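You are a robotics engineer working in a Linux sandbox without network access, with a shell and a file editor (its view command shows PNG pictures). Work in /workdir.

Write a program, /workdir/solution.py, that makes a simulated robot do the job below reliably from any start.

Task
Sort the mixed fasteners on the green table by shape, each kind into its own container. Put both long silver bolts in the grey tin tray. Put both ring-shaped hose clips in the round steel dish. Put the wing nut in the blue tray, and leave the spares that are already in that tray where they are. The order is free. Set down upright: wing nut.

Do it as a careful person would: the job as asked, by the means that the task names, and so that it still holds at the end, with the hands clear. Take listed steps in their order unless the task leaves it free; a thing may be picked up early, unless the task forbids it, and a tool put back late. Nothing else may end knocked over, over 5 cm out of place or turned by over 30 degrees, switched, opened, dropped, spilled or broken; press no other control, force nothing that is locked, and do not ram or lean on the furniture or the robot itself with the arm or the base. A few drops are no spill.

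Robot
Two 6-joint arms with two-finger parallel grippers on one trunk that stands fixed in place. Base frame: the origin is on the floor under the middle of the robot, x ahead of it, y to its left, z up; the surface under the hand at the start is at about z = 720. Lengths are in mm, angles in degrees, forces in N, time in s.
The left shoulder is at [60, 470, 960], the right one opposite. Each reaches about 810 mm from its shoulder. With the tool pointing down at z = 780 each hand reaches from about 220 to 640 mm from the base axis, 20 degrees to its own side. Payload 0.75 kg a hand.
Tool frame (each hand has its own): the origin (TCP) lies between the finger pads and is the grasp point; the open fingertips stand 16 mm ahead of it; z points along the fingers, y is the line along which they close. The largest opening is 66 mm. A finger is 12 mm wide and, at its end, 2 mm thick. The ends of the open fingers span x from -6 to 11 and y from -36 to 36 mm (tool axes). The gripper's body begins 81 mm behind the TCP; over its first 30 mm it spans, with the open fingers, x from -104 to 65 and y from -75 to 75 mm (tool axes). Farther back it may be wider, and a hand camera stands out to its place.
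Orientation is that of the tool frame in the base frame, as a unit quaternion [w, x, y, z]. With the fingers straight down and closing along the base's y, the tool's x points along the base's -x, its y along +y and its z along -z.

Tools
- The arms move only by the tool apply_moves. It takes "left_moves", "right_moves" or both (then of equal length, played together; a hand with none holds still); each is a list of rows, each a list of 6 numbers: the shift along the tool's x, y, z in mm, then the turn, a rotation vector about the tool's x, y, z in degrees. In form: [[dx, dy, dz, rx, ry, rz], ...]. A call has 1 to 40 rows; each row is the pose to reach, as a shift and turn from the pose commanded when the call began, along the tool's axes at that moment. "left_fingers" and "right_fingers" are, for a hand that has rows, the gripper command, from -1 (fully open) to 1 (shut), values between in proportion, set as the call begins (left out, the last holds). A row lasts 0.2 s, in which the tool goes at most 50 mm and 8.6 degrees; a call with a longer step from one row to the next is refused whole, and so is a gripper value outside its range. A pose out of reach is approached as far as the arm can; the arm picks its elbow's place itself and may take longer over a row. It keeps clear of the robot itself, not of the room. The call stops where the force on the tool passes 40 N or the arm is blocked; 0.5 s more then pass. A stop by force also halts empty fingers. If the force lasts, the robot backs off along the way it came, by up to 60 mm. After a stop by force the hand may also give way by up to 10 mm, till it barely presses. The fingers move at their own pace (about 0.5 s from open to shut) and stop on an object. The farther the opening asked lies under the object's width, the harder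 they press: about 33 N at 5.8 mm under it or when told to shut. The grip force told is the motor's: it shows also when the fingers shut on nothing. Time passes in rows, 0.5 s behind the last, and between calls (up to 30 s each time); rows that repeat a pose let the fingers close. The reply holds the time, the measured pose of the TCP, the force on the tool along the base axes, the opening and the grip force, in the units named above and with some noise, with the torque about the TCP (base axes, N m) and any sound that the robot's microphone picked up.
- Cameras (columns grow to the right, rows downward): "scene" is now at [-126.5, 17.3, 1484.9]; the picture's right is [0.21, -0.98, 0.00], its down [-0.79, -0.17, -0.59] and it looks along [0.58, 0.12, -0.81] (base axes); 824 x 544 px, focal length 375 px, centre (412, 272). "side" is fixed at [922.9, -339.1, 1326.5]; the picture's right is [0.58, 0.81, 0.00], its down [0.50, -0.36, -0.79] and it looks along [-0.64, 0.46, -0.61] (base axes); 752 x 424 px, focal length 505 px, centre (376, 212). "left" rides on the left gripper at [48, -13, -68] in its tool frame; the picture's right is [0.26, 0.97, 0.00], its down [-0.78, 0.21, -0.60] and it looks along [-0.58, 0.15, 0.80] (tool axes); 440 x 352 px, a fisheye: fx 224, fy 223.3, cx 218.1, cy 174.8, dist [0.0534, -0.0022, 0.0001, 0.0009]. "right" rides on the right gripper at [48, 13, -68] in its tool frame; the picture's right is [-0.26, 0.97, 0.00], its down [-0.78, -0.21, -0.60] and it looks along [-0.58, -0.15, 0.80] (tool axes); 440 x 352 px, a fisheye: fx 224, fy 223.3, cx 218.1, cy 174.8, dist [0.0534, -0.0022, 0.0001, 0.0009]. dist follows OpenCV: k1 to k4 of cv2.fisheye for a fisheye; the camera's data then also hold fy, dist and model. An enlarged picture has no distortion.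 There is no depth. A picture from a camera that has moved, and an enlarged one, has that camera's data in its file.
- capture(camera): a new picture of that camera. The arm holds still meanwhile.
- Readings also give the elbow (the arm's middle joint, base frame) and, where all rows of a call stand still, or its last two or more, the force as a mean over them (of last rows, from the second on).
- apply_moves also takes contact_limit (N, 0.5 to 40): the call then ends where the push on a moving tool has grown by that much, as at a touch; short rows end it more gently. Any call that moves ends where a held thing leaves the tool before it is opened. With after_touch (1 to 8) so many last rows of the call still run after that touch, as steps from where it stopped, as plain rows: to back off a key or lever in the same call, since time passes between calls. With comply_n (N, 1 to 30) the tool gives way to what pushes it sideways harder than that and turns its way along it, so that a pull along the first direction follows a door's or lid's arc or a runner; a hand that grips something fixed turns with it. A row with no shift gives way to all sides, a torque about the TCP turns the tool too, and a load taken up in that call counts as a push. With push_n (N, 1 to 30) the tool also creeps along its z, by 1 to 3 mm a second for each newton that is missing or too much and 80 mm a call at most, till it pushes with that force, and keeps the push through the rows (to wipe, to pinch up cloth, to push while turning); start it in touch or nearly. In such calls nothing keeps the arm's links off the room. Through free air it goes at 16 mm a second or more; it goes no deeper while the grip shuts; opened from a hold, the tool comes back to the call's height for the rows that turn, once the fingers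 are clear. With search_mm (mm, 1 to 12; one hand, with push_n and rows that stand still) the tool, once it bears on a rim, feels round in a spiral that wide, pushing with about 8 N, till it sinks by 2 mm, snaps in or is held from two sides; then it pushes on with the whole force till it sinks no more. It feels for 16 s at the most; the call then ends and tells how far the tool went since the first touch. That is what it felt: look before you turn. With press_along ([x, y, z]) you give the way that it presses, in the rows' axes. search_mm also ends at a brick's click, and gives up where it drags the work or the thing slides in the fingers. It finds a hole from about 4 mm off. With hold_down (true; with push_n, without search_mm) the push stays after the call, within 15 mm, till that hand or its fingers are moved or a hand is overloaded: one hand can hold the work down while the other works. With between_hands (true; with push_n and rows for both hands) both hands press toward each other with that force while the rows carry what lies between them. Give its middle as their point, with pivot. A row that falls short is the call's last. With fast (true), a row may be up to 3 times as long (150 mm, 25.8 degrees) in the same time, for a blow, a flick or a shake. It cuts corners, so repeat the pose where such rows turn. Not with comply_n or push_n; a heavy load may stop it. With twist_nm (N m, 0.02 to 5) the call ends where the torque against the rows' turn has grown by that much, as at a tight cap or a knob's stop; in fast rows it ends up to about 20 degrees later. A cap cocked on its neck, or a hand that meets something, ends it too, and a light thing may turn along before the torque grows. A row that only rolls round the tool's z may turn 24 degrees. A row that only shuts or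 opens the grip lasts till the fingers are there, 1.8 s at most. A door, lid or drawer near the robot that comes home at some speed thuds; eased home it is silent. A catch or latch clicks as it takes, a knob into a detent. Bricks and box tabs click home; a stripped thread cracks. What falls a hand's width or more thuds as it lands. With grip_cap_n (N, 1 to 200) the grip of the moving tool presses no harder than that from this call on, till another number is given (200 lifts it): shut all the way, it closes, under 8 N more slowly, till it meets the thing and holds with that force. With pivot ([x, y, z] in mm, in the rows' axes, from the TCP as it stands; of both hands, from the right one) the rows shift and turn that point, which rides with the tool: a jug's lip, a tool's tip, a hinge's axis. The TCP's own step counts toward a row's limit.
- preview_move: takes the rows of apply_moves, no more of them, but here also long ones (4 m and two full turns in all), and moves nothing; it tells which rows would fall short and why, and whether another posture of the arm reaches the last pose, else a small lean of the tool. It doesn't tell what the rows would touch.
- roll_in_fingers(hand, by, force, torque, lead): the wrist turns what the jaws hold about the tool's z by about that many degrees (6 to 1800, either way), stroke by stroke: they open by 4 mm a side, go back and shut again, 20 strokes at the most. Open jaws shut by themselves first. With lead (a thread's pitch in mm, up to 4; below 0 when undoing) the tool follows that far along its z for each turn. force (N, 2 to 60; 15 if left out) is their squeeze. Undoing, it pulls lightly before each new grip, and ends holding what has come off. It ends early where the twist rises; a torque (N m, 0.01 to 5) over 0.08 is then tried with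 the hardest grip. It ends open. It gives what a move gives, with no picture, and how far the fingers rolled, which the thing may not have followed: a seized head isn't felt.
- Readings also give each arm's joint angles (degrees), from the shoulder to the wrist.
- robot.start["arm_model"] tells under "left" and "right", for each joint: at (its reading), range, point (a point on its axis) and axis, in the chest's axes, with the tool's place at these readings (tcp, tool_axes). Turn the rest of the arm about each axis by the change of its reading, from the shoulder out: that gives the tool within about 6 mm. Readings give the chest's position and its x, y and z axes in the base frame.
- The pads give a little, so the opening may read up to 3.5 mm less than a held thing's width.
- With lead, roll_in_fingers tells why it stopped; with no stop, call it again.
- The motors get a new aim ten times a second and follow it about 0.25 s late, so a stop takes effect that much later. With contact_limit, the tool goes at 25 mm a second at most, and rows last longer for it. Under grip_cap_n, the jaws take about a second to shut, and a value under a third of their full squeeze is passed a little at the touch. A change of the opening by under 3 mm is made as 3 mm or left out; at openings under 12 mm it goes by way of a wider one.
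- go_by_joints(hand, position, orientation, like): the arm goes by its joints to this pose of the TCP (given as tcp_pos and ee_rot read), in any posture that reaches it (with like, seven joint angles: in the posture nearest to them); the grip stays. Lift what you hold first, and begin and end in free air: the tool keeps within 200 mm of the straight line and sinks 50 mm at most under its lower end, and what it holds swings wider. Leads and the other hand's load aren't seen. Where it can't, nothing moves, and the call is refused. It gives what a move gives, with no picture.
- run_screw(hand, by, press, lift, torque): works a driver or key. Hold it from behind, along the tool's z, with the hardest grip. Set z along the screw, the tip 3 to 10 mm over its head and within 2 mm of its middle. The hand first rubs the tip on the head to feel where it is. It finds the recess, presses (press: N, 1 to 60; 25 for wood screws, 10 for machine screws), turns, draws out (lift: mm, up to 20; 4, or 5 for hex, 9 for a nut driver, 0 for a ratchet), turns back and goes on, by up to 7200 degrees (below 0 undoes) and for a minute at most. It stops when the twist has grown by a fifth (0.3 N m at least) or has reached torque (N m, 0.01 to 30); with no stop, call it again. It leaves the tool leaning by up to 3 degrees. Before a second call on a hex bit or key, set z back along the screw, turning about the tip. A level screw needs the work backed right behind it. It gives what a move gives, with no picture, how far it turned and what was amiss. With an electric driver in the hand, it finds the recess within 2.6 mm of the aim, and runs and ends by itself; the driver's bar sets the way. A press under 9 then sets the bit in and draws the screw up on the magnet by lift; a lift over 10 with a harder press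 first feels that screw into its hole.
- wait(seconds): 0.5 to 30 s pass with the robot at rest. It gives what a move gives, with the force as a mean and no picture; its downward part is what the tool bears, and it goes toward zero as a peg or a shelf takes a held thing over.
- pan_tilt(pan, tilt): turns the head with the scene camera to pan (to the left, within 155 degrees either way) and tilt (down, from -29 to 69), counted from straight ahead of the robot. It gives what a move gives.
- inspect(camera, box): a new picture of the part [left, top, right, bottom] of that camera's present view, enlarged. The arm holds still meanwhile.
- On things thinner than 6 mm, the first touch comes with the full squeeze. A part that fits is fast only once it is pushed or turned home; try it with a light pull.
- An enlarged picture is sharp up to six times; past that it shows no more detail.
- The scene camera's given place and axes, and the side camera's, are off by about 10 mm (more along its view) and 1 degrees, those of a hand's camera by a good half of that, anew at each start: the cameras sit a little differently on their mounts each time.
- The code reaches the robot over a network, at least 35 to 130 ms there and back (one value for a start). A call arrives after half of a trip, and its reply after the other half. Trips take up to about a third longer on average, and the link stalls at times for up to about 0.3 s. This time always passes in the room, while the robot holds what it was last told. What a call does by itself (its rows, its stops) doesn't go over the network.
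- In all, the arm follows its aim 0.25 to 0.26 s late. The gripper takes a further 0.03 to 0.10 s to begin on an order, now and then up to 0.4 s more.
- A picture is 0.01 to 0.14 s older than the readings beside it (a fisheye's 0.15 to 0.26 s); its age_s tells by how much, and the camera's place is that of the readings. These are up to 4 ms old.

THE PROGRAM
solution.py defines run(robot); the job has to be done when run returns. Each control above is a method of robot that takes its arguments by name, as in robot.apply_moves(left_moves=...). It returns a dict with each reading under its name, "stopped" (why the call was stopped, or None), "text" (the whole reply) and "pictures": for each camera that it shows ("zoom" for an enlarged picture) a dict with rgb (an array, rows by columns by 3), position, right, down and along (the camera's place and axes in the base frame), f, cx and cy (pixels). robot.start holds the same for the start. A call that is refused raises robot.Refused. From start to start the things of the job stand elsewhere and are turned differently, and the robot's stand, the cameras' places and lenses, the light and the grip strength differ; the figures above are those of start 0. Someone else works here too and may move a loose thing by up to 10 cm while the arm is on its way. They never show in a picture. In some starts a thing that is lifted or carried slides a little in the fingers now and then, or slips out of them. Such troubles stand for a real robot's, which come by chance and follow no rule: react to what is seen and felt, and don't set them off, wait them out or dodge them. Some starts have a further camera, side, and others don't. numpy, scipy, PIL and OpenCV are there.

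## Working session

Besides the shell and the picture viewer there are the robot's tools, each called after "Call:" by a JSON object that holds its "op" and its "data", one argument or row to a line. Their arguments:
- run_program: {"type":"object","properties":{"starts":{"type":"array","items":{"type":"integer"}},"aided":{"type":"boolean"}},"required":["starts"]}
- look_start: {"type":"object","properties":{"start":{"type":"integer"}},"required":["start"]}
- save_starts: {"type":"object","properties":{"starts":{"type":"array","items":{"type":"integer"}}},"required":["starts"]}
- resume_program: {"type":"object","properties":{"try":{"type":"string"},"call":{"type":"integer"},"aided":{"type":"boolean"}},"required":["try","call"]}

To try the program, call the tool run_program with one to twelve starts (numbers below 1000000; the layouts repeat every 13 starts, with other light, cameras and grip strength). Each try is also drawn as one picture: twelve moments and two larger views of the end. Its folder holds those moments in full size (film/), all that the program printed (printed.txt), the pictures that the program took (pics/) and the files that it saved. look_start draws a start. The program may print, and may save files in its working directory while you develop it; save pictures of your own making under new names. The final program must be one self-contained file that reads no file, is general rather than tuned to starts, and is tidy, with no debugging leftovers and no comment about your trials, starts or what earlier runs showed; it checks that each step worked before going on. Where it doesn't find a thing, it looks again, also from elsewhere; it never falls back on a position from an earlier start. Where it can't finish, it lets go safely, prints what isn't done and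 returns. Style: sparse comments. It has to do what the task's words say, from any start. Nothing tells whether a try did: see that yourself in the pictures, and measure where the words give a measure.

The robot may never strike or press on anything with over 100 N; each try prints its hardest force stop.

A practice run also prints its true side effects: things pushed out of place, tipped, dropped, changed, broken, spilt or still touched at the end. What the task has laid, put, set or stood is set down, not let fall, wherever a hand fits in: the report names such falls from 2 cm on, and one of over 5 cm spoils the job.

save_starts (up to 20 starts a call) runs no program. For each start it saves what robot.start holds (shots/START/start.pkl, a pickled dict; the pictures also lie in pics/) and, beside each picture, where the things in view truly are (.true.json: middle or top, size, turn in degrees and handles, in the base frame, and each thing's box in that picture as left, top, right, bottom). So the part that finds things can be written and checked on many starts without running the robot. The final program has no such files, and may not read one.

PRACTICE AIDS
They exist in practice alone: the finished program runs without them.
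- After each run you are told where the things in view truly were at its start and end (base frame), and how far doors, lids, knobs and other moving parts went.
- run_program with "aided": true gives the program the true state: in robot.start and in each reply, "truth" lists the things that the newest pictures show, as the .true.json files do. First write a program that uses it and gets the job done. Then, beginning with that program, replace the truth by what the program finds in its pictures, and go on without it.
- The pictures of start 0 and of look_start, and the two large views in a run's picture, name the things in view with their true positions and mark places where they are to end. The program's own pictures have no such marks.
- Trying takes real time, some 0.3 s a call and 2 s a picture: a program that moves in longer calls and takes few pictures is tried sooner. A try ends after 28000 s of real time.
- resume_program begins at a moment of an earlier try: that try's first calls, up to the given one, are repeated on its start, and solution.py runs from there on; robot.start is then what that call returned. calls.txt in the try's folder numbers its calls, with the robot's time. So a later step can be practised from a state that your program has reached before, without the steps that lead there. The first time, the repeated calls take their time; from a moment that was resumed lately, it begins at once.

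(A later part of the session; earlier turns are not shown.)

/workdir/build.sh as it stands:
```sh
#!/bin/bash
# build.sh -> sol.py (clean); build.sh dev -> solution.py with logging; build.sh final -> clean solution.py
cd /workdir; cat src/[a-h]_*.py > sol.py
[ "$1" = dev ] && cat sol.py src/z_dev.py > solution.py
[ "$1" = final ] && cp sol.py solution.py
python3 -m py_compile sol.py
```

```bash
cd /workdir; cat src/d_arm.py src/e_plan.py
```

```text
# ---------------------------------------------------------------- arms
# A station is (x, y, z, az, tilt, side): where the point GRIP is, and how the tool is turned.

UPPER_ARM, FOREARM, HAND = 305.9, 300.0, 200.0
ELBOW_OFFSET, WRIST_RADIUS = 11.3, 70.0
GRIP = np.array([3.0, 0.0, 11.0])
FULL_OPENING = 66.0
HOVER_Z, HIGH_Z = 62.0, 130.0
# how far each joint rests from its command after it has fallen (first row) or risen
USUAL_LAG = np.array([[0.13, 2.5, 0.75, 0.12, 0.2, 0.15], [-0.13, 0.33, -0.05, -0.12, -0.27, -0.15]])
JOINT_SLACK = np.array([0.1, 0.15, 0.2, 0.4, 0.3, 0.5])


def tool_pose(station):
    """Fingers down and closing across the heading az; tilt swings them ahead, side to the left."""
    az, tilt, side = np.moveaxis(station[..., 3:], -1, 0)
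    R = turn(2, az) @ turn(0, side) @ turn(1, 180 - tilt)
    return pose(R, station[..., :3] - R @ GRIP)


def raised(station, height):
    return station + np.r_[0, 0, height, 0, 0, 0]


def level(station, z):
    return np.r_[station[:2], z, station[3:]]


def between(stations, pace=35):
    path = []
    for a, b in zip(stations, stations[1:]):
        steps = max(np.linalg.norm((b - a)[:3]) / pace, np.linalg.norm((b - a)[3:]) / 7)
        path += list(np.linspace(a, b, int(steps) + 2)[1:])


def arm_angles(shoulder, T):
    """Swing, lean, bend and the three wrist angles for tool poses; NaN out of reach."""
    x, y, z = np.moveaxis(T[..., :3, 3] - HAND * T[..., :3, 2] - shoulder, -1, 0)
    cosine = (x * x + y * y + z * z - UPPER_ARM ** 2 - FOREARM ** 2) / (2 * UPPER_ARM * FOREARM)
    bend = np.arccos(np.where(np.abs(cosine) < 1, cosine, np.nan))
    lean = np.arctan2(np.hypot(x, y), z) - np.arctan2(FOREARM * np.sin(bend), UPPER_ARM + FOREARM * np.cos(bend))
    swing, lean, bend = np.degrees([np.arctan2(y, x), lean, bend])
    W = turn(1, -lean - bend) @ turn(2, -swing) @ T[..., :3, :3]
    wrist = np.degrees([np.arctan2(W[..., 1, 2], W[..., 0, 2]), np.arccos(np.clip(W[..., 2, 2], -1, 1)),
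                        np.arctan2(W[..., 2, 1], -W[..., 2, 0])])
    return np.stack([swing, lean, bend, *wrist], -1)


def arm_pose(shoulder, q):
    upper = turn(2, q[0]) @ turn(1, q[1])
    fore = upper @ turn(1, q[2])
    R = fore @ turn(2, q[3]) @ turn(1, q[4]) @ turn(2, q[5])
    return pose(R, shoulder + UPPER_ARM * upper[:, 2] + FOREARM * fore[:, 2] + HAND * R[:, 2])


def finger_points(opening, side, depths=(16, 8, 0, -9, -19, -31, -45, -62)):
    """Points on one finger's hull in the tool frame."""
    points = []
    for z in depths:
        half, thickness = 5.5 + 0.24 * (16 - z), min(2 + 0.4 * (16 - z), 24)
        points += [(GRIP[0] + u * half, side * (opening / 2 + v * thickness), z) for u in (-1, 1) for v in (0, 1)]
    return np.array(points)


def gripper_points(opening, sign):
    rail = lattice([-30, 30], np.linspace(-75, 75, 9), [-81])
    camera = np.vstack([lattice([42, 60], [-24 * sign, -3 * sign], [-66]), lattice([65], [-26 * sign, 0], [-81])])
    back = lattice([-104, -80, -55], [-24, 0, 24], [-92])
    return np.vstack([finger_points(opening, 1), finger_points(opening, -1), rail, camera, back])


def finger_outline(opening, sign):
    """Points on the fingers' edges as the hand camera sees them, and the edges' directions."""
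    points, directions = [], []
    for side, lower_x in ((sign, -7.3), (-sign, -4.2)):
        corners = np.array([(13.3, 12.2, -10), (8.1, 1.1, 16), (8.1, 0, 16), (-1.8, 0, 16), (lower_x, 0, -10)])
        corners = (corners + (0, opening / 2, 0)) * (1, side, 1)
        for a, b in corners[[(0, 1), (2, 3), (3, 4)], :]:
            points.append(a + (b - a) * np.linspace(0.12, 0.88, 12)[:, None])
            directions.append(np.tile((a - b) * side, (12, 1)))
    return np.vstack(points), np.vstack(directions)


def measure_mount(view, given, sign):
    """The hand camera's pose in the tool frame, from where it sees the open fingers; or None."""
    points, directions = finger_outline(FULL_OPENING, sign)
    view = View(view.rgb, given, view.f, view.centre + 0.5, view.dist, view.paint)
    light, change = np.minimum(view.light, 0.7), np.zeros(6)

    def outward(T):
        normals = np.cross(directions, points - T[:3, 3])
        return normals / np.linalg.norm(normals, axis=1, keepdims=True)

    for span in (12, 8, 4, 2, 1.2):
        steps = np.arange(-span, span + 0.01, 0.1)
        line = points[:, None] + outward(view.T)[:, None] * steps[:, None]
        profile = view.sample(light, line, np.nan)
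        rise = np.nan_to_num(profile[:, 8:] - profile[:, :-8])
        rays = (line[np.arange(len(line)), rise.argmax(1) + 4] - view.eye) @ view.T[:3, :3]

        def misfit(change):
            T = nudged(given, change)
            gaps = (rays @ T[:3, :3].T * outward(T)).sum(1)
            return np.r_[np.where(rise.max(1) > 0.06, gaps, span), change * [0.05, 0.05, 0.03, 2, 2, 2]]

        fit = least_squares(misfit, change, loss="cauchy", f_scale=span / 5)
        change, view.T = fit.x, nudged(given, fit.x)
    return view.T if np.mean(np.abs(fit.fun[:-6]) < 0.45) > 0.75 else None


class Arm:
    """One arm and its camera. `fix` leads from the pose that is read to the true pose in the map."""

    def __init__(self, robot, side):
        self.robot, self.side = robot, side
        self.sign = 1 if side == "left" else -1
        self.shoulder = np.add(robot.start["chest position"], (60, 470 * self.sign, -TABLE_Z))
        self.home = np.array([300, 430 * self.sign, 290, -10 * self.sign, 0, 0.0])
        self.fix = np.zeros(6)
        self.rising = np.ones(6, int)
        self.note(robot.start)
        self.lens = View.of({"pictures": {side: robot.start["pictures"][side]}})
        self.given_mount = self.mount = np.linalg.inv(self.read) @ self.lens.T
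        self.paint = None
        self.command = self.station = self.grip = None

    def note(self, reply):
        w, x, y, z = reply[f"{self.side}_ee_rot"]
        self.read = pose(Rotation.from_quat([x, y, z, w]).as_matrix(), reply[f"{self.side}_tcp_pos"] - TABLE_Z * UP)
        self.opening = reply[f"{self.side}_width"]

    @property
    def T(self):
        return nudged(self.read, self.fix)

    @property
    def grip_point(self):
        return carry(self.T, GRIP[None])[0]

    def to_read(self, stations):
        return nudged(tool_pose(stations), -self.fix)

    def angles(self, stations):
        return arm_angles(self.shoulder, self.to_read(stations))

    def radial(self, points):
        """The heading from the shoulder to the points."""
        d = points[..., :2] - self.shoulder[:2]
        return np.degrees(np.arctan2(d[..., 1], d[..., 0]))

    def jump(self, station):
        """Go by the joints; afterwards the commanded pose is known exactly."""
        T, q = self.to_read(station), self.angles(station)
        self.rising = (q > arm_angles(self.shoulder, self.read)).astype(int)
        x, y, z, w = Rotation.from_matrix(T[:3, :3]).as_quat()
        q = q * [-self.sign, 1, 1, -self.sign, 1, -self.sign] + [0, -ELBOW_OFFSET, ELBOW_OFFSET, 0, 0, 0]
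        try:
            reply = self.robot.go_by_joints(hand=self.side, position=(T[:3, 3] + TABLE_Z * UP).tolist(),
                                            orientation=[w, x, y, z], like=np.insert(q, 2, 0).tolist())
        except self.robot.Refused:
            raise Trouble(f"the {self.side} arm cannot go there")
        self.note(reply)
        self.command, self.station = T, station
        self.check(reply)

    def check(self, reply):
        if reply["stopped"] or "as far as the arm can" in reply["text"]:
            self.command = None
            reason = (reply["stopped"] or "out of reach").split(";")[0]
            raise Trouble(f"the {self.side} arm did not get there: {reason}")

    def send(self, rows, opening=None):
        order = {f"{self.side}_moves": np.asarray(rows, float).tolist()}
        if opening is not None:
            order[f"{self.side}_fingers"] = float(np.clip(1 - 2 * opening / FULL_OPENING, -1, 1))
        reply = self.robot.apply_moves(**order)
        self.note(reply)
        return reply

    def follow(self, commands, opening=None):
        rows, back = [np.zeros(6)], np.linalg.inv(self.command)
        for command in commands:
            row = difference(back @ command, np.eye(4))
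            steps = max(np.linalg.norm((row - rows[-1])[:3]) / 48, np.linalg.norm((row - rows[-1])[3:]) / 8.3)
            rows += list(np.linspace(rows[-1], row, int(steps) + 2)[1:])
        self.command = commands[-1]
        self.check(self.send(rows[1:] + rows[-1:], opening))

    def reach(self, q):
        return np.linalg.norm(arm_pose(np.zeros(3), q)[:2, 3])

    def lag(self, rising, q):
        """How far each joint usually rests from its command; the shoulder's lag grows with the reach."""
        lag = USUAL_LAG[rising, range(6)]
        lag[1] *= 0.4 + self.reach(q) / 830
        return lag

    def go(self, *stations, pace=35, opening=None):
        """Straight lines through the stations, each joint's command leading it by its friction."""
        path = between([np.r_[self.grip_point, self.station[3:]], *stations], pace)
        wanted = self.angles(path)
        if np.isnan(wanted).any():
            raise Trouble("the way is out of reach")
        for first in range(0, len(path), 18):
            q, commands = arm_angles(self.shoulder, self.read), []
            extra = np.clip(q - arm_angles(self.shoulder, self.command) - self.lag(self.rising, q), -0.4, 0.4)
            for want in wanted[first:first + 18]:
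                moving = np.abs(want - q) > JOINT_SLACK
                rising = np.where(moving, want > q, self.rising)
                extra = np.where(rising == self.rising, np.nan_to_num(extra), 0)
                self.rising, q = rising, np.where(moving, want, q)
                commands.append(arm_pose(self.shoulder, want - self.lag(rising, want) - extra))
            self.follow(commands, opening)
            self.station = path[first:first + 18][-1]

    def touch_down(self, most, expected=0.0):
        """Sink till the hand is held up, then lift it just clear. Returns the height of the touch.

        Only the shoulder presses, which keeps the hand from sliding and dragging a tray along.
        """
        start, least = self.read, 0.0
        q = arm_angles(self.shoulder, start)
        lag = q - arm_angles(self.shoulder, self.command)
        lowering = self.lag(np.ones(6, int), q)[1]
        lag[1] = lag[1] if lag[1] < lowering + 0.5 else lowering

        def lowered(depth):
            return arm_angles(self.shoulder, nudged(start, np.r_[-depth * UP, 0, 0, 0])) - lag

        for depth in np.arange(2, most, 2):
            q = lowered(min(depth, start[2, 3] - self.read[2, 3] + 2))
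            q[1] = lowered(depth)[1]
            if np.isnan(q).any():
                break
            before = self.read[2, 3]
            self.follow([arm_pose(self.shoulder, q)])
            short = depth - (start[2, 3] - self.read[2, 3])
            least = min(least, short)
            if before - self.read[2, 3] < 0.7 and short > least + (2.5 if self.grip_point[2] < expected + 4 else 6):
                touch = self.grip_point[2]
                self.unload(q)
                return touch
        self.rising[1], self.station = 1, np.r_[self.grip_point, self.station[3:]]
        return np.inf

    def unload(self, command):
        """Raise the shoulder's command through its friction till the hand begins to rise."""
        q, z = arm_angles(self.shoulder, self.read), self.read[2, 3]
        self.rising[1] = 0
        lifting = q[1] - self.lag(self.rising, q)[1]
        for lean in np.arange(lifting + 1.2, lifting - 1, -np.degrees(1.5 / self.reach(q))):
            self.follow([arm_pose(self.shoulder, np.r_[command[0], lean, command[2:]])])
            if self.read[2, 3] > z + 0.6:
                break
        self.station = np.r_[self.grip_point, self.station[3:]]

    def fingers(self, opening):
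        self.follow([self.command] * 2, opening)

    def approach(self, station, z, opening):
        self.jump(level(station, HIGH_Z))
        self.fingers(opening)
        self.go(level(station, z))

    def holds(self):
        return self.grip is not None and abs(self.opening - self.grip.width) < 1.5 + 0.06 * self.grip.width

    def let_go(self):
        grip, self.grip = self.grip, None
        self.fingers(max(grip.release, min(self.opening + 10, FULL_OPENING)))

    def regain(self, height):
        """After a stop: straight up to that height, and make the commanded pose known again."""
        rise = max(height - self.grip_point[2], 10) + 20
        self.send(np.linspace(0, 1, int(rise / 15) + 2)[1:, None] * np.r_[rise * self.T[2, :3], 0, 0, 0])
        az, side, pitch = Rotation.from_matrix(self.T[:3, :3] @ turn(1, 180)).as_euler("ZXY", degrees=True)
        radial = self.radial(self.grip_point)
        self.jump(np.r_[self.grip_point, radial + wrap(az - radial), -pitch, side])

    def picture(self, target=None, half=120):
        """A hand picture, enlarged round the target if there is one."""
        if target is None:
            reply = self.robot.capture(camera=self.side)
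        else:
            self.lens.T = self.T @ self.mount
            middle = np.clip(self.lens.project(target), half, np.subtract(self.lens.rgb.shape[1::-1], half))
            reply = self.robot.inspect(camera=self.side, box=[int(v) for v in (*(middle - half), *(middle + half))])
        view = View.of(reply, self.paint)
        self.read = view.read = view.T @ np.linalg.inv(self.given_mount)
        view.T = self.T @ self.mount
        view.hide(carry(self.T, finger_points(self.opening, side)) for side in (1, -1))
        return view

    def settle(self, view):
        """Take the view's measured pose as the truth."""
        self.fix = difference(view.T @ np.linalg.inv(self.mount), view.read)

# ---------------------------------------------------------------- planning

CELL, LEVEL = 2.0, 4.0
CLUTTER_HEIGHT, SPARES_HEIGHT = 52, 24
SLAB_X, SLAB_Z = 182.0, (58.0, 118.0)  # the robot's own front, which overhangs the table
TILTS = (0, 10, 18, 24, 29, 34, 39, -10, -20)
YAWS = np.arange(0, 360, 10.0)
RELAY_COST = 45.0


def hull_of_container(container):
    rim = carry(container.T, rim_outline(container.kind)[0])
    return np.vstack([rim, rim * (1, 1, 0)])


def carved(view, solid, grid, limit):
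    """The greatest height that something can have over each grid point, given its outline."""
    heights, standing = np.zeros(grid.shape[:2], np.float32), True
    solid = cv2.morphologyEx(solid.astype(np.uint8), cv2.MORPH_OPEN, disc(2)).astype(np.float32)
    for z in np.arange(0, limit, LEVEL):
        standing = standing & (view.sample(solid, grid + np.float32(z * UP)) > 0.5)
        heights += LEVEL * standing
    return heights


class Room:
    """The free room over the table, without the part that is about to be moved."""

    def __init__(self, top, containers, parts):
< truncated lines 329-351 >
...8(~self.flat), cv2.DIST_L2, 5) * CELL
        self.grid, self.field, self.nearby = grid, None, None

    def with_parts(self, parts):
        """A copy that holds these parts as well, ready for clearance()."""
        room = copy(self)
        room.heights = self.heights.copy()
        for part in parts:
            local = part.local(self.grid)
            for x, y, radius, height in SHAPES[part.kind].discs:
                under = np.hypot(local[..., 0] - x, local[..., 1] - y) < radius
                room.heights[under] = np.maximum(room.heights[under], part.at[2] + height)
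        room.nearby = cv2.dilate(room.heights, disc(46 / CELL))
        tops = np.arange(LEVEL, CLUTTER_HEIGHT + 1, LEVEL)
        aside = [cv2.distanceTransform(np.uint8(room.heights <= top - LEVEL + 0.1), cv2.DIST_L2, 5) for top in tops]
        room.field = np.dstack([np.min([np.hypot(np.minimum(d, 50) * CELL, np.float32(max(z - top, 0)))
                                        for d, top in zip(aside, tops)], 0) for z in np.arange(0, 90, LEVEL)])
        return room

    def carrying_heights(self, start, end, least):
        """At even steps of the way, the height at which a part clears everything that is still to come."""
        needed = np.maximum(self.nearby[self.cells(np.linspace(start[:3], end[:3], 60))[:2]] + 12, least)
        return np.array([needed[max(k - 6, 0):].max() for k in range(0, 61, 6)])

    def cells(self, points):
        index = np.rint((points - np.r_[MAP_LOW, 0]) / (CELL, CELL, LEVEL)).astype(int)
        return tuple(np.moveaxis(np.clip(index, 0, np.subtract(self.field.shape, 1)), -1, 0))

    def clearance(self, points):
        return self.field[self.cells(points)]


@dataclass
class Grip:
    """A way to hold a part, in the part's frame."""
    az: float
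    width: float
    opening: float
    release: float
    shift: float = 0.0  # along the part's x
    askew: tuple = (0,)  # errors of heading that the closing fingers put right
    sides: tuple = (0,)
    cost: float = 0.0
    height: float = 1.8  # of the fingertips over the part's ground
    flush: bool = False  # the fingertips rest on the ground as they close

    def station(self, at, yaw, tilt, side=0.0):
        """The station at which the fingertips hold the part just above its ground."""
        tips = np.vstack([finger_points(self.width, s, [16]) for s in (1, -1)])
        height = self.height - carry(tool_pose(np.r_[0, 0, 0, 0, tilt, side]), tips)[:, 2].min()
        az = np.asarray(yaw + self.az, float)
        return np.concatenate([at + heading(yaw) * self.shift + height * UP,
                               np.stack([az, az * 0 + tilt, az * 0 + side], -1)], -1)


SIDES = (0, 12, -12, 22, -22, 30, -30)
GRIPS = {
    "bolt": [Grip(az, 8.5, 27, 20, askew=(0, 12, -12), sides=SIDES) for az in (0, 180)],
    "hose clip": [Grip(az + off, 40, 62, 52, cost=abs(off) / 8) for az in (0, 180) for off in (0, 15, -15, 30, -30)]
    + [Grip(az, 47, 66, 59, shift=3.5, cost=8) for az in (90, 270)],
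    "wing nut": [Grip(az, 11.6, 31, 21, askew=(0, 12, -12, 24, -24), sides=SIDES[:5]) for az in (0, 180)],
    "fallen nut": [Grip(az, 36, 56, 50, shift=-2.5, flush=True) for az in (0, 180)]
    + [Grip(az, 10, 26, 21, shift=-12.5, askew=(0, 12, -12), sides=SIDES[:5], cost=10, height=3) for az in (90, 270)],
}
GRIPS["upturned clip"] = GRIPS["hose clip"]
SHUT = Grip(0, 0, 0, 0, height=4)
# the grips from which a quarter turn works, what it makes of the part, and how that is then held
RIGHTING = {"fallen nut": ((0,), "wing nut", Grip(90, 36, 56, 52, height=7)),
            "upturned clip": ((0, 180), "stray part", Grip(0, 40, 62, 52, height=17))}
RIGHTING_TILTS, RIGHTED_TILT = (-40, -36, -32), 55


def penalty(margin, scale):
    """Rises as a margin shrinks; endless where there is none."""
    return np.where(margin > 0, 40 * np.exp(-np.maximum(margin, 0) / scale), np.inf)


def posture_cost(arm, stations):
    _, lean, bend, wrist_roll, wrist_bend, tool_roll = np.moveaxis(arm.angles(stations), -1, 0)
    wrist_roll, tool_roll = np.abs(wrist_roll), np.abs(tool_roll)
    return (penalty(79.5 - lean, 1.5) + penalty(bend - 10, 4) + penalty(wrist_bend - 11, 4)
            + penalty(110 - wrist_roll, 15) + penalty(150 - tool_roll, 20) + np.nan_to_num(tool_roll) / 20)


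def slab_cost(arm, stations, opening):
    points = carry(arm.to_read(stations), np.vstack([gripper_points(opening, arm.sign), -HAND * UP]))
    ahead, beyond = points[..., 0] - SLAB_X, np.maximum(SLAB_Z[0] - points[..., 2], points[..., 2] - SLAB_Z[1])
    wrist = np.hypot(np.maximum(ahead[..., -1], 0), np.maximum(beyond[..., -1], 0)) - WRIST_RADIUS
    return penalty(np.minimum(np.maximum(ahead, beyond).min(-1), wrist), 3)


def station_cost(arm, room, stations, opening):
    """What speaks against having the gripper at each of the stations (n, 6) and above them."""
    stations[:, 3] = arm.radial(stations) + wrap(stations[:, 3] - arm.radial(stations))
    cost = posture_cost(arm, stations)
    near = np.isfinite(cost) & (stations[:, 0] < 460)
    cost[near] += np.max([slab_cost(arm, raised(stations[near], z), opening) for z in (0, 20, 40, 60)], 0)
    body = gripper_points(opening, arm.sign)
    spare = np.where(body[:, 2] < -60, 4, 0)
    for chunk in np.array_split(np.flatnonzero(np.isfinite(cost)), len(cost) // 4000 + 1):
        points = carry(tool_pose(stations[chunk]), body)
        cost[chunk] += penalty((room.clearance(points) - spare).min(1) - 1.5, 3.5)
    return cost + 0.2 * np.abs(stations[:, 4]) + 0.7 * np.abs(stations[:, 5])


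def lying_cost(room, kind, places, yaws):
    """What speaks against laying a part at each of the places (n, 3), with the yaws (n)."""
    discs = SHAPES[kind].discs
    centres = carry(pose(turn(2, yaws), places), discs[:, :3] * (1, 1, 0) + 4 * UP)
    cost = penalty((room.clearance(centres) - discs[:, 2]).min(1) - 1.5, 4)
    if kind == "wing nut":
        cost += np.minimum(penalty(room.off_flat[room.cells(places)[:2]] - 7.5, 2.5), 90)
    return cost


@dataclass
class Plan:
    cost: float
    arm: Arm
    grip: Grip
    pick: np.ndarray
    put: np.ndarray
    spot: Thing = None  # where the part will lie
    lifts: np.ndarray = None


class Planner:
    """Chooses the arm, the grip and the place for one part."""

    def __init__(self, arms, room, part, home, leave_room, failures):
        self.arms, self.room, self.part, self.home = arms, room, part, home
        self.leave_room, self.failures = leave_room, failures

    def cost(self, arm, stations, opening):
        cost = station_cost(arm, self.room, stations, opening)
        for failed_arm, station in self.failures:
            apart = np.linalg.norm((stations - station) / (14, 14, 14, 30, 12, 12), axis=1)
            cost += 15 * np.exp(-apart ** 2) * (arm is failed_arm)
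        return cost

    def picks(self, arm, tilt):
        """The best station for each grip that works, as (cost, grip, station)."""
        part, found = self.part, []
        for grip in GRIPS[part.kind]:
            ways = lattice(grip.askew, grip.sides)
            stations = np.array([grip.station(part.at, part.yaw, tilt, side) + (0, 0, 0, askew, 0, 0)
                                 for askew, side in ways])
            cost = self.cost(arm, stations, grip.opening) + 0.35 * np.abs(ways[:, 0]) + grip.cost
            found.append((cost.min(), grip, stations[cost.argmin()]))
        return sorted((f for f in found if np.isfinite(f[0])), key=lambda f: f[0])

    def puts(self, arm, kind, grip, tilt, places, opening):
        """Costs and stations for laying a part at the places, one column a yaw."""
        at, yaw = np.repeat(places, len(YAWS), 0), np.tile(YAWS, len(places))
        stations = grip.station(at, yaw, tilt)
        cost = lying_cost(self.room, kind, at, yaw)
        free = np.isfinite(cost)
        tried = stations[free]
        cost[free] += self.cost(arm, tried, opening)
        stations[free] = tried
        return cost.reshape(len(places), -1), stations.reshape(len(places), -1, 6)

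    @cached_property
    def home_places(self):
        places = carry(self.home.T, lattice(*[np.arange(-78, 79, 3.0)] * 2, [FLOOR_Z[self.home.kind]]))
        return places[(depth_inside(self.home, places) > 12) & (self.room.clearance(places) > 8)]

    @cached_property
    def table_places(self):
        places = lattice(np.arange(290, 520, 20.0), np.arange(-200, 260, 20.0), [0])
        return places[self.room.clearance(places) > 40]

    def best(self, arm, pick, tilt, places, extra, righting=False):
        cost, grip, station = pick
        kind, held = RIGHTING[self.part.kind][1:] if righting else (self.part.kind, grip)
        least = CLUTTER_HEIGHT if righting else 30
        costs, stations = self.puts(arm, kind, held, tilt, places, grip.release)
        costs = costs + extra + np.abs(stations[..., 3] - station[3]) / 40
        for index in np.argsort(costs, None)[:30]:
            i, j = np.unravel_index(index, costs.shape)
            put, lifts = stations[i, j], self.room.carrying_heights(station, stations[i, j], least)
            way = route(station, put, station[2] - self.part.at[2] + lifts)
            if np.isfinite(costs[i, j]) and passable(arm, way, grip.opening):
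                return [Plan(cost + costs[i, j], arm, grip, station, put, Thing(kind, places[i], YAWS[j]), lifts)]
        return []

    def crowding(self, places):
        """What it costs that the part reaches into the half which is kept for its fellow."""
        discs = SHAPES[self.part.kind].discs
        centres = self.home.local(carry(pose(turn(2, YAWS), places[:, None]), discs[:, :3] * (1, 1, 0)))
        if self.home.kind == "steel dish":
            gap = (np.linalg.norm(centres[..., :2], axis=-1) - discs[:, 2]).min(-1)
        else:
            gap = (centres[..., 0] * np.sign(centres[..., 0].mean(-1, keepdims=True)) - discs[:, 2]).min(-1)
        return 1.2 * np.maximum(5 - gap, 0)

    def direct(self):
        plans, places = [], self.home_places
        extra = self.crowding(places) if self.leave_room else np.zeros(1)
        for tilt in TILTS:
            for arm in self.arms:
                for pick in self.picks(arm, tilt)[:2]:
                    if len(places) and not any(plan.cost < pick[0] + extra.min() + 0.2 * abs(tilt) for plan in plans):
                        plans += self.best(arm, pick, tilt, places, extra)
        return plans

    def onward(self, places):
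        """What the next move costs once the part lies at one of the places, one column a yaw."""
        kind, grip = self.part.kind, GRIPS[self.part.kind][0]
        onward = np.full((len(places), len(YAWS)), np.inf)
        for tilt in TILTS[:7]:
            for arm in self.arms:
                last = self.puts(arm, kind, grip, tilt, self.home_places, grip.release)[0].min()
                if last < onward.min():
                    onward = np.minimum(onward, last + self.puts(arm, kind, grip, tilt, places, grip.opening)[0])
        return np.minimum(onward, np.roll(onward, len(YAWS) // 2, 1))

    def relayed(self):
        """Plans that lay the part on the table where it can be taken well for its next move."""
        places = self.table_places
        if not len(places) or not len(self.home_places):
            return []
        onward = self.onward(places) + RELAY_COST + np.linalg.norm(places - self.part.at, axis=1)[:, None] / 50
        firsts = [(pick, arm, tilt) for tilt in TILTS for arm in self.arms for pick in self.picks(arm, tilt)[:1]]
        firsts.sort(key=lambda first: first[0][0])
        return [plan for pick, arm, tilt in firsts[:5] for plan in self.best(arm, pick, tilt, places, onward)]

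    def plans(self):
        plans = self.direct()
        if min((plan.cost for plan in plans), default=np.inf) > RELAY_COST + 20:
            plans += self.relayed()
        return sorted(plans, key=lambda plan: plan.cost)


class Righter(Planner):
    """Stands a fallen nut on its base, or an upturned clip on its edge, at a free place on the table."""

    def direct(self):
        plans, places = [], self.table_places
        extra = np.linalg.norm(places - (400, 100, 0), axis=1)[:, None] / 50
        for lean, tilt in enumerate(RIGHTING_TILTS):
            for arm in self.arms:
                for pick in self.picks(arm, tilt):
                    if pick[1].az in RIGHTING[self.part.kind][0] and len(places):
                        plans += self.best(arm, pick, RIGHTED_TILT, places, extra + 5 * lean ** 2, righting=True)
        return plans

    def onward(self, places):
        kind, grip = self.part.kind, GRIPS[self.part.kind][0]
        costs = [self.puts(arm, kind, grip, RIGHTING_TILTS[0], places, grip.opening)[0] for arm in self.arms]
        return 15 + np.min(costs, 0)


class Nudger(Planner):
    """Pushes a part over, or into the open, with the shut fingers."""

    def pushes(self, ways):
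        part, plans = self.part, []
        way, aside, az = lattice(ways, [0, 5, -5, 10, -10], np.arange(0, 360, 30.0)).T
        along, middle = heading(way), part.at + heading(way + 90) * aside[:, None]
        behind = (along @ (hull_of(part) - part.at).T).min(1, keepdims=True) - 12
        goal = part.at + 40 * along
        extra = 1.5 * np.abs(aside) + 2 * penalty(self.room.clearance(goal) - 6, 12) + penalty(goal[:, 0] - 235, 20)
        for arm, tilt in product(self.arms, TILTS):
            line = np.array([SHUT.station(middle + along * s, az, tilt) for s in np.linspace(behind, 12, 4)])
            cost = extra + np.max([self.cost(arm, stations, 0) for stations in line], 0)
            start, end = line[[0, -1], cost.argmin()]
            if np.isfinite(cost.min()) and passable(arm, [start, end], 0):
                plans.append(Plan(cost.min(), arm, SHUT, start, end))
        return sorted(plans, key=lambda plan: plan.cost)


def route(start, end, heights):
    stations = np.linspace(start, end, len(heights))
    stations[:, 2] = heights
    return stations


def passable(arm, stations, opening):
    """Whether the arm gets down to the first station, along them and up from the last, clear of its limits."""
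    path = between([level(stations[0], HIGH_Z), *stations, level(stations[-1], HIGH_Z)])
    return bool(np.isfinite(posture_cost(arm, path) + slab_cost(arm, path, opening)).all())


def viewpoint(arms, target):
    """An arm and a station from which its camera looks down on the target; or None twice."""
    options = []
    for arm in arms:
        az, tilt = lattice(arm.radial(target) + np.arange(-60, 61, 20), [0, 15, 30]).T
        at = target - heading(az) * (10 + 3.2 * tilt)[:, None] + HIGH_Z * UP
        stations = np.c_[at, az, tilt, 0 * tilt]
        cost = posture_cost(arm, stations) + slab_cost(arm, stations, FULL_OPENING) + 0.2 * tilt
        options.append((cost.min(), arm, stations[cost.argmin()]))
    cost, arm, station = min(options, key=lambda option: option[0])
    return (arm, station) if np.isfinite(cost) else (None, None)
```

```bash
cd /workdir; cat src/f_job.py; sed -n 26,56p src/e_plan.py
```

```text
# ---------------------------------------------------------------- the job

FIELD_LOW, FIELD_SIZE = (170, -400), (520, 820)
NEARLY, FAINTLY = -0.08, -0.25  # scores that will do for a known part, and for a second look
FAR = np.zeros(3)
MOST_ROUNDS = 40


class Job:
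    def __init__(self, robot):
        self.robot = robot
        self.arms = [Arm(robot, side) for side in ("left", "right")]
        self.map = TableMap()
        self.head_fix = self.wide = self.first = self.top = None
        self.changed = None  # where the latest survey differs from the first
        self.containers = {}
        self.loose = {kind: [] for kind in COUNT}  # still to be moved
        self.sorted = {kind: [] for kind in COUNT}  # seen in their container just now
        self.laid = {kind: [] for kind in COUNT}  # left there earlier, in the container's frame
        self.spotted = {kind: [] for kind in COUNT}  # seen by a hand camera only
        self.dropped = {}  # where the hand was when a part of that kind slipped out
        self.handled = set()
        self.hints, self.missed, self.failures, self.alarms = {}, [], [], []

    # ---- seeing

    def head_picture(self, middle, half):
        uv = self.wide.project(middle + lattice([-half, half], [-half, half], [0.0]))
        uv = np.clip(uv, 0, self.wide.rgb.shape[1::-1])
        reply = self.robot.inspect(camera="scene", box=[int(v) for v in (*uv.min(0), *uv.max(0))])
        view = View.of(reply, self.top and self.top.paint)
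        if self.head_fix is not None:
            view.T = self.head_fix @ view.T
        return view

    def overview(self):
        self.make_way()
        if self.wide is None:
            self.robot.pan_tilt(pan=0, tilt=54)
            self.wide = View.of(self.robot.capture(camera="scene"))
        return stitch([self.head_picture(middle, 158) for middle in lattice([340, 620], [-300, 0, 300], [0])])

    def sight_table(self, arm):
        """Calibrate a hand camera on its fingers and the map. Returns its view and the matches."""
        for x, y, z, az in ((340, 130, 170, -40), (330, 60, 150, -50), (370, 200, 190, -60), (320, 150, 120, -20)):
            arm.jump(np.array([x, y * arm.sign, z, az * arm.sign, 0, 0.0]))
            arm.fingers(FULL_OPENING)
            view = arm.picture()
            mount = measure_mount(view, arm.given_mount, arm.sign)
            match = None if mount is None else self.map.locate(view, 70)
            if match:
                arm.mount, arm.paint = mount, view.paint
                self.retire(arm)
                return view, match
        raise Trouble(f"the {arm.side} hand's camera does not recognise the table")

    def calibrate(self):
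        top = self.overview()
        given = top.T
        self.map.draw(top)
        sights = [self.sight_table(arm) for arm in self.arms]
        top.T = nudged(top.T, np.r_[0, 0, 0, head_tilt(top, [(view.T, *match) for view, match in sights]), 0])
        fits = [find_container(top, kind, scaled=True) for kind in CONTAINERS]
        top.T[2, 3] /= np.median([scale for container, scale in fits if container] or [1.0])
        self.head_fix = top.T @ np.linalg.inv(given)
        self.map.draw(top)
        for arm, (view, _) in zip(self.arms, sights):
            self.map.locate(view, 45)
            arm.settle(view)

    def look(self, arm, target, doubt):
        """A close picture of the target; the hand's true pose is measured on the way."""
        view = arm.picture(target)
        if self.map.locate(view, doubt):
            arm.settle(view)
        elif doubt > 12 and target is not None:
            view.T = self.look(arm, None, doubt).T
        return view

    def holder(self, part):
        return next((container for container in self.containers.values() if depth_inside(container, part.at) > 0), None)

    def placed(self, kind):
        home = self.containers.get(HOME[kind])
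        return [home.from_own(part) for part in self.laid[kind]] if home else []

    def parts(self):
        return [part for kind in COUNT for part in self.loose[kind] + self.placed(kind)]

    def strays(self, kind):
        if self.lacking(kind) <= 0 or kind not in self.dropped:
            return []
        return find_strays(self.top, self.changed, self.containers.values(), self.parts(), self.dropped[kind])

    def lacking(self, kind):
        return COUNT[kind] - len(self.sorted[kind]) - len(self.loose[kind])

    def shapes(self, kind):
        """A wing nut may have toppled once a hand has been at it."""
        return [kind, "fallen nut"] if kind == "wing nut" and kind in self.handled else [kind]

    def note_container(self, view, kind):
        container, before = find_container(view, kind)[0], self.containers.get(kind)
        if container and before:
            container.yaw = before.yaw + wrap(container.yaw - before.yaw, 180)
        if container:
            self.containers[kind] = container
        elif before and vacated(view, before, 6) > 0.04:
            del self.containers[kind]

    def note_sorted(self, view, kind, dropped_too=False):
        """Note the parts seen in their container: as many as were laid there, or may have fallen in."""
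        home, most = self.containers.get(HOME[kind]), len(self.laid[kind])
        if dropped_too and kind in self.dropped:
            most = COUNT[kind] - len(self.loose[kind])
        if home and most > len(self.sorted[kind]):
            found = find_inside(view, kind, home, expected=self.placed(kind))
            for fallen in find_inside(view, "fallen nut", home) if kind == "wing nut" else []:
                found = [part for part in found if part.score > fallen.score or distance(part, fallen) > 20]
            self.sorted[kind] = distinct(self.sorted[kind] + found)[:most]
            if len(self.sorted[kind]) >= len(self.laid[kind]):
                self.laid[kind] = [home.to_own(part) for part in self.sorted[kind]]

    def note_loose(self, view, kind, low, size):
        """Note the sure matches outside the kind's container. Returns the doubtful ones."""
        if len(self.sorted[kind]) == COUNT[kind]:
            self.loose[kind] = []
            return []
        matches = [part for shape in self.shapes(kind) for part in find_parts(view, shape, low, size)
                   if not self.holder(part) and not self.ruled_out(kind, part)]
        sure = [part for part in matches if part.score > 0 and (view is self.top or in_full_view(view, part))]
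        if kind in self.handled and len(sure) < self.lacking(kind):
            for shape, owner in product(self.shapes(kind), COUNT):
                box = self.containers.get(HOME[owner])
                if box and shape != owner and (owner == kind or depth_inside(box, self.dropped.get(kind, FAR)) > -60):
                    inside = find_inside(view, shape, box, self.placed(owner))
                    sure += [part for part in inside if not self.ruled_out(kind, part)]
        self.loose[kind] = distinct(self.loose[kind] + sure)[:COUNT[kind] - len(self.sorted[kind])]
        return distinct([part for part in matches if part.score > FAINTLY and part not in sure])[:3]

    def ruled_out(self, kind, part):
        """Whether the match lies on clutter or on a part of another kind, or has twice failed a closer look."""
        if part.kind == "fallen nut" and part.score < 0.1 and self.top.sample(self.changed, hull_of(part)).mean() < 0.1:
            return True
        others = [other for key in COUNT if key != kind for other in self.loose[key] if other.score > part.score]
        misses = [other for other in self.missed if other.kind == part.kind and distance(part, other) < 8]
        return len(misses) > 1 or any(distance(part, other) < 20 for other in others)

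    def survey(self):
        self.top = self.overview()
        self.first = self.first or self.top
        self.changed = blur(np.abs(self.top.log - self.first.log).max(2), 1) > 0.12
        self.map.draw(self.top)
        for kind in CONTAINERS:
            self.note_container(self.top, kind)
        self.sorted, self.loose = {kind: [] for kind in COUNT}, dict(self.spotted)
        for kind in COUNT:
            self.note_sorted(self.top, kind)
            self.hints[kind] = self.note_loose(self.top, kind, FIELD_LOW, FIELD_SIZE)
            if all(part.score < NEARLY for part in self.hints[kind]):
                self.note_sorted(self.top, kind, dropped_too=True)

    def search(self):
        """Look with the hands for whatever the head camera does not show clearly, or shows out of reach."""
        targets = []
        for kind in COUNT:
            if HOME[kind] in self.containers:
                targets += [part.at for part in self.loose[kind]]
                self.missed += self.loose[kind]
                self.loose[kind], self.spotted[kind] = [], []
            if self.lacking(kind) > 0:
                targets += [part.at for part in self.placed(kind) if len(self.laid[kind]) > len(self.sorted[kind])]
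                targets += [part.at for part in self.hints[kind]]
                if kind in self.dropped:
                    targets += [self.dropped[kind], *(container.at for container in self.containers.values())]
        targets += list(lattice([225, 365, 505, 620], [-60, 70, -190, 200, -320, 330], [0.0]))
        visited = []
        while targets:
            kinds = [kind for kind in COUNT if self.lacking(kind) > 0]
            missing = [kind for kind in CONTAINERS if kind not in self.containers]
            if not kinds and not missing:
                break
            target = targets.pop(0)
            arm, station = viewpoint(self.arms, target)
            if arm is None or any(np.linalg.norm(target - other) < 20 for other in visited):
                continue
            visited.append(target)
            self.make_way(arm)
            arm.jump(station)
            arm.fingers(FULL_OPENING)
            view = self.look(arm, None if missing else target, 30)
            for kind in missing:
                self.note_container(view, kind)
            for kind in kinds:
                known = list(self.loose[kind])
                doubtful = self.note_loose(view, kind, target[:2] - 85, (170, 170))
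                if HOME[kind] in self.containers and depth_inside(self.containers[HOME[kind]], target) > 0:
                    self.note_sorted(view, kind, dropped_too=True)
                self.spotted[kind] = [part for part in self.loose[kind] if part not in known]
                targets = [part.at for part in doubtful if part.score > 2 * NEARLY] + targets

    def close_look(self, arm, part, doubt):
        view, holder = self.look(arm, part.at, doubt), self.holder(part)
        return view_into(view, holder) if holder else view

    def find_again(self, arm, part):
        view = self.close_look(arm, part, 24)
        found = find_parts(view, part.kind, part.at[:2] - 45, (90, 90), part.at[2])
        found = [other for other in found if other.score > NEARLY]
        if not found:
            self.missed.append(part)
            raise Trouble(f"the {part.kind} is not where it was")
        seen = min(found, key=lambda other: distance(other, part))
        yaw = part.yaw + wrap(seen.yaw - part.yaw, SHAPES[part.kind].period)
        if distance(seen, part) > 8 or abs(yaw - part.yaw) > 20:
            raise Trouble(f"the {part.kind} has been moved")
        suspect = part.kind == "hose clip" and part.kind in self.dropped and self.alarms.count(part.kind) < 4
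        if suspect and not self.holder(part) and upturned(view, seen):
            self.alarms.append(part.kind)
            self.spotted[part.kind].append(replace(seen, kind="upturned clip", score=1.0))
            raise Trouble("the hose clip lies upside down")
        return replace(seen, yaw=yaw)

    # ---- moving

    def retire(self, arm):
        """Park the hand beside the table, empty."""
        if arm.station is not None and arm.command is None:
            arm.regain(0)
        if arm.holds():
            arm.touch_down(90)
            arm.let_go()
        arm.grip = None
        if arm.station is not None and arm.station[2] < HIGH_Z - 1:
            arm.go(level(arm.station, HIGH_Z))
        if arm.station is not arm.home:
            arm.jump(arm.home)

    def make_way(self, worker=None):
        for arm in self.arms:
            if arm is not worker:
                self.retire(arm)

    def take(self, part, plan):
        """Grip the part. Returns the station at which it was gripped."""
        arm, grip = plan.arm, plan.grip
        self.make_way(arm)
        arm.approach(plan.pick, part.at[2] + HOVER_Z, grip.opening)
        seen = self.find_again(arm, part)
        station = np.r_[carry(seen.T, part.local(plan.pick[None, :3]))[0], plan.pick[3:] + (seen.yaw - part.yaw, 0, 0)]
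        arm.go(raised(station, 45), raised(station, 20), pace=12)
        riding = (grip.opening - grip.width) / 2 * np.sin(np.radians(abs(station[5])))
        for attempt in range(8):
            closer = refine_part(self.close_look(arm, seen, 8), seen)
            if closer.score > FAINTLY:
                station[:3] += closer.at - seen.at
                seen = replace(seen, at=closer.at)
            elif attempt == 0:
                raise Trouble(f"the {part.kind} is not below the fingers")
            ahead, aside, above = (arm.grip_point - station[:3]) @ turn(2, station[3])
            centred = abs(ahead) < (2 if grip.flush else 3) and abs(aside) < 3.5
            if centred and above < 1.6 + riding + 0.3 * attempt:
                break
            if not centred and above < 6:
                arm.go(raised(station, 20), pace=10)
            for height in (13, 6, 0):
                if arm.grip_point[2] - station[2] > height + 1:
                    arm.go(raised(station, height), pace=4)
        else:
            raise Trouble(f"the hand does not settle over the {part.kind}")
        if grip.flush:
            arm.go(level(arm.station, min(station[2], arm.grip_point[2]) - 3), pace=2)
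        elif riding and above > 2:
            arm.go(station, pace=1, opening=grip.width + 8)
        arm.grip = grip
        arm.fingers(0)
        if not arm.holds():
            arm.let_go()
            raise Trouble(f"the fingers did not get the {part.kind}")
        return level(station, arm.grip_point[2])

    def lay(self, arm, station, leeway):
        """Lower what the hand holds till it stands, within the leeway of the station, and let go."""
        arm.go(raised(station, 17), pace=8)
        self.look(arm, station[:3] * (1, 1, 0), 8)
        for height in (11, 6):
            arm.go(level(station, min(station[2] + height, arm.grip_point[2] - 2.5)), pace=4)
        if arm.touch_down(30, station[2]) > station[2] + leeway:
            raise Trouble("the place is not free")
        arm.let_go()
        arm.go(raised(arm.station, 24), pace=6)
        arm.go(level(station, HOVER_Z + 8), opening=min(arm.opening + 20, FULL_OPENING))

    def check_home(self, home, close, held):
        """Make sure that the container still stands below the held part, which may mirror the table."""
        for view, margin in ((close, 12), (self.head_picture(home.at, 130), 6)):
            view.hide([hull_of(held, 4)])
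            if vacated(view, home, margin) > 0.04 * (1 + self.alarms.count(home.kind)):
                self.alarms.append(home.kind)
                raise Trouble(f"the {home.kind} has been moved")

    def transfer(self, kind, part, plan):
        arm, home = plan.arm, self.holder(plan.spot)
        self.spotted[kind] = [other for other in self.spotted[kind] if not same(part, other)]
        self.failures.append((arm, plan.pick))
        self.handled.add(kind)
        gripped = self.take(part, plan)
        kept = plan.spot.kind == part.kind
        put = raised(plan.put, gripped[2] - plan.pick[2] if kept and gripped[5] == 0 else 0)
        way = route(gripped, put, gripped[2] - part.at[2] + plan.lifts)
        self.failures[-1] = arm, plan.put
        try:
            arm.go(way[0], pace=10)
            arm.go(*way[1:], pace=22)
            view = self.look(arm, None, 24)
            if home:
                self.check_home(home, view, replace(plan.spot, at=plan.spot.at + arm.grip_point - put[:3]))
            if not arm.holds():
                raise Trouble(f"the {kind} has slipped out")
            self.lay(arm, put, 5 if part.kind == "wing nut" else 18)
        except Trouble:
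            if arm.holds():
                if arm.command is None:
                    arm.regain(0)
                arm.go(level(arm.station, way[0, 2]), pace=12)
                arm.go(way[0], pace=22)
                self.look(arm, None, 24)
                self.lay(arm, gripped, 30)
            else:
                self.dropped[kind] = arm.grip_point * (1, 1, 0)
            raise
        self.failures.pop()
        if home:
            self.laid[kind] = (self.laid[kind] + [home.to_own(plan.spot)])[-COUNT[kind]:]
        elif plan.spot.kind == "stray part":  # a push backward completes the half turn
            self.dropped[kind] = plan.spot.at
            self.survey()
            for stray in self.strays(kind):
                self.push(kind, stray, [put[3] + 180])

    def nudge(self):
        """Push a part that cannot be taken as it lies. Returns whether there was one to push."""
        return any(self.push(kind, part, np.arange(0, 360, 15.0)) for kind in COUNT if HOME[kind] in self.containers
                   for part in self.loose[kind] + self.strays(kind))

    def push(self, kind, part, ways):
        """Push the part along one of the headings. Returns whether there was room for that."""
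        others = [other for other in self.parts() if other is not part]
        room = Room(self.top, self.containers, others + [part]).with_parts(others)
        plans = Nudger(self.arms, room, part, None, False, self.failures).pushes(ways)
        if not plans:
            return False
        plan, arm = plans[0], plans[0].arm
        self.spotted[kind] = [other for other in self.spotted[kind] if not same(part, other)]
        self.failures.append((arm, plan.pick))
        self.make_way(arm)
        arm.approach(plan.pick, plan.pick[2] + 52, 0)
        self.look(arm, part.at, 24)
        arm.go(raised(plan.pick, 44), pace=4)
        arm.touch_down(arm.grip_point[2] - plan.pick[2], plan.pick[2] - SHUT.height)
        arm.go(level(plan.put, max(arm.grip_point[2], plan.put[2])), pace=5)
        arm.go(raised(plan.put, 50), pace=10)
        return True

    def choose(self):
        """The easiest next move as (kind, part, plan), or None."""
        parts = self.parts()
        empty, options = Room(self.top, self.containers, parts), []
        for kind in COUNT:
            for part in self.loose[kind] if HOME[kind] in self.containers else []:
                room = empty.with_parts([other for other in parts if other is not part])
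                first = COUNT[kind] - len(self.laid[kind]) > 1
                planner = (Righter if part.kind in RIGHTING else Planner)(
                    self.arms, room, part, self.containers[HOME[kind]], first, self.failures)
                options += [(kind, part, plan) for plan in planner.plans()[:1]]
        return min(options, key=lambda option: option[2].cost, default=None)

    def undone(self):
        counts = {kind: COUNT[kind] - len(self.sorted[kind]) for kind in COUNT}
        return [f"{count} {kind}(s) not seen in the {HOME[kind]}" for kind, count in counts.items() if count]

    def work(self):
        idle = 0
        for _ in range(MOST_ROUNDS):
            try:
                if self.head_fix is None:
                    self.calibrate()
                self.survey()
                move = self.choose()
                if move is None:
                    self.search()
                    move = self.choose()
                if move:
                    idle = 0
                    self.transfer(*move)
                elif not self.undone():
                    break
                else:
                    idle += 1 if self.nudge() else 3
                    if idle > 5:
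                        break
            except (Trouble, self.robot.Refused, ValueError) as trouble:
                print(f"{trouble}; looking again")

    def finish(self):
        for arm in self.arms * 3:
            try:
                self.retire(arm)
            except (Trouble, self.robot.Refused, ValueError) as trouble:
                print(trouble)
        print("Not done: " + "; ".join(self.undone()) if self.undone() else "All parts are in their containers.")


def run(robot):
    job = Job(robot)
    try:
        job.work()
    finally:
        job.finish()

class Room:
    """The free room over the table, without the part that is about to be moved."""

    def __init__(self, top, containers, parts):
        grid = plane(MAP_LOW, MAP_SIZE, CELL, 0)
        known = np.zeros_like(top.hidden)
        for part in parts:
            known |= top.cover(hull_of(part, 3))
        solid = ~top.table & ~known
        for container in containers.values():
            solid &= ~top.cover(hull_of_container(container), 5)
        robot = np.cumsum(top.table, 0) < 10
        self.heights = carved(top, solid & ~robot, grid, CLUTTER_HEIGHT)
        self.flat = np.zeros_like(self.heights, bool)
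        for container in containers.values():
            depth, rim = depth_inside(container, grid), CONTAINERS[container.kind][2]
            if container.kind == "steel dish":
                inside = np.clip(1 - depth / WALL[container.kind], 0, 1) * rim
            else:
                inside = np.where(depth < 3, rim, 0)
            if container.kind == "blue tray":
                red = top.washers & ~known
                spares = (np.abs(top.blue - 0.34) > 0.15) & ~red & ~known
                inside = np.maximum(inside, carved(top, spares, grid + FLOOR_Z[container.kind] * UP, SPARES_HEIGHT))
                self.flat = (top.sample(red, grid + FLOOR_Z[container.kind] * UP) > 0.5) & (depth > 0)
            self.heights = np.where(depth > -1.5, inside, self.heights).astype(np.float32)
        self.off_flat = cv2.distanceTransform(np.uint8(~self.flat), cv2.DIST_L2, 5) * CELL
        self.grid, self.field, self.nearby = grid, None, None

    def with_parts(self, parts):
```

```bash
cd /workdir; cat src/z_dev.py; cat show.sh; ./build.sh dev; ls runs | tail -5
```

```text
# ================= DEV ONLY
import pickle, time, traceback
np.set_printoptions(precision=1, suppress=True, linewidth=200)
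LOG = []
OUT = []
def say(*a):
    OUT.append(' '.join(str(x) for x in a).replace('array',''))
def vd(v): return dict(rgb=cv2.imencode('.png', np.clip(v.rgb,0,255).round().astype(np.uint8))[1], T=v.T.copy(), f=v.f, centre=v.centre+.5, dist=v.dist, paint=v.paint, hidden=np.packbits(v.hidden))
class Spy:
    def __init__(s, r): s.r=r; s.start=r.start; s.Refused=r.Refused; s.n=0; s.truth=None; s.clock=0
    def __getattr__(s, name):
        f=getattr(s.r,name)
        def call(**kw):
            r=f(**kw); s.n+=1
            if 'truth' in r and r['pictures']: s.truth=r['truth']
            s.clock=r.get('clock',s.clock)
            if 'left_wrist_force' in r: s.force={k:r[k+'_wrist_force'] for k in ('left','right')}
            odd=[l for l in r['text'].split('\n') if not l.startswith(('clock','left','right','chest','head','stops so far','stopped in')) ] if not r['pictures'] else []
            if odd or r.get('stopped'): say('  !',s.n,name,(r.get('stopped') or '')[:70],odd)
            return r
        return call
def wrapm(cls,name,post):
    orig=getattr(cls,name)
    def f(self,*a,**k):
        r=orig(self,*a,**k); post(self,r,*a,**k); return r
    setattr(cls,name,f)
_look=Job.look
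def look(self,arm,target,doubt):
    fix=arm.fix.copy(); rd=arm.read.copy(); v=_look(self,arm,target,doubt)
    st=arm.station; e=(arm.grip_point-st[:3])@turn(2,st[3])
    say('   look',self.robot.n,'z%.0f'%st[2],'err',e,'dfix',arm.fix-fix if (arm.fix!=fix).any() else 'NOREG','w%.1f'%arm.opening)
    LOG.append(('look',arm.side,vd(v),arm.T,arm.opening,target,self.robot.truth)); return v
Job.look=look
def short(d): return [(p.kind[:4],p.at[:2].round(),round(float(p.score),2)) for l in d.values() for p in l]
def flat(d): return [vars(p) for l in d.values() for p in l]
wrapm(Job,'survey',lambda s,r:(say('survey',s.robot.n,'t%.0f'%s.robot.clock,short(s.loose),'in',short(s.sorted),[c.at[:2].round() for c in s.containers.values()]),LOG.append(('top',vd(s.top),{k:c and vars(c) for k,c in s.containers.items()},flat(s.loose),flat(s.laid)))))
wrapm(Job,'choose',lambda s,r:r and say(' plan',r[1].kind,r[2].arm.side,'%.0f'%r[2].cost,r[2].pick.round(),r[2].put.round(),'lift',r[2].lifts[[0,-1]]))
wrapm(Job,'calibrate',lambda s,r:say('cal',[(a.fix,difference(a.mount,a.given_mount)[:3]) for a in s.arms]))
wrapm(Arm,'fingers',lambda s,r,o:say('   fingers',o,'->%.1f'%s.opening,s.grip_point))
TR=[]
_td=Arm.touch_down
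def td(s,m,e=0):
    TR.clear(); p=s.grip_point; r=_td(s,m,e)
    say('   touch','%.1f'%(r-e),'dz%.1f'%(s.grip_point[2]-e),'from %.1f'%(p[2]-e),' '.join('%.1f'%(t[2]-e) for t in TR),'xy',(s.grip_point-p)[:2]); return r
Arm.touch_down=td
_follow=Arm.follow
def follow(self,commands,opening=None):
    q0=arm_angles(self.shoulder,self.read); c0=arm_angles(self.shoulder,self.command); z0=self.read[2,3]
    _follow(self,commands,opening); TR.append(self.grip_point)
    0 and LOG.append(('move',self.side,q0,c0,arm_angles(self.shoulder,np.array(commands)),arm_angles(self.shoulder,self.read),z0,self.read[2,3],commands[-1][2,3],self.robot.force[self.side],self.opening))
Arm.follow=follow
wrapm(Job,'search',lambda s,r:say(' searched',short(s.loose),'in',short(s.sorted)))
_run=run
def run(robot):
    t0=time.time()
    global print
    import builtins
    print=lambda *a:(say('>>',*a),builtins.print(' '.join(map(str,a)).replace('; looking again','')[-60:]))
    try: _run(Spy(robot))
    except Exception: say(traceback.format_exc()); builtins.print('CRASH',traceback.format_exc()[-100:])
    say('real %.0f'%(time.time()-t0))
    open('dev.txt','w').write('\n'.join(OUT)+'\n'); pickle.dump(LOG,open('dev.pkl','wb'))
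wrapm(Nudger,'pushes',lambda s,r,w:say(' push',s.part.kind,s.part.at,[(p.arm.side,round(p.cost),p.pick.round(),p.put.round()) for p in r[:1]]))
#!/bin/bash
# show.sh run [pattern]
grep -E "${2:-survey|plan|>>|fingers (0|2|5)|touch|  !|search}" runs/$1/dev.txt | sed 's/np.float64//g; s/[][()]//g; s/  */ /g' | cut -c1-${3:-220}
033_start144
034_start145
034_start146
034_start147
034_start148
```

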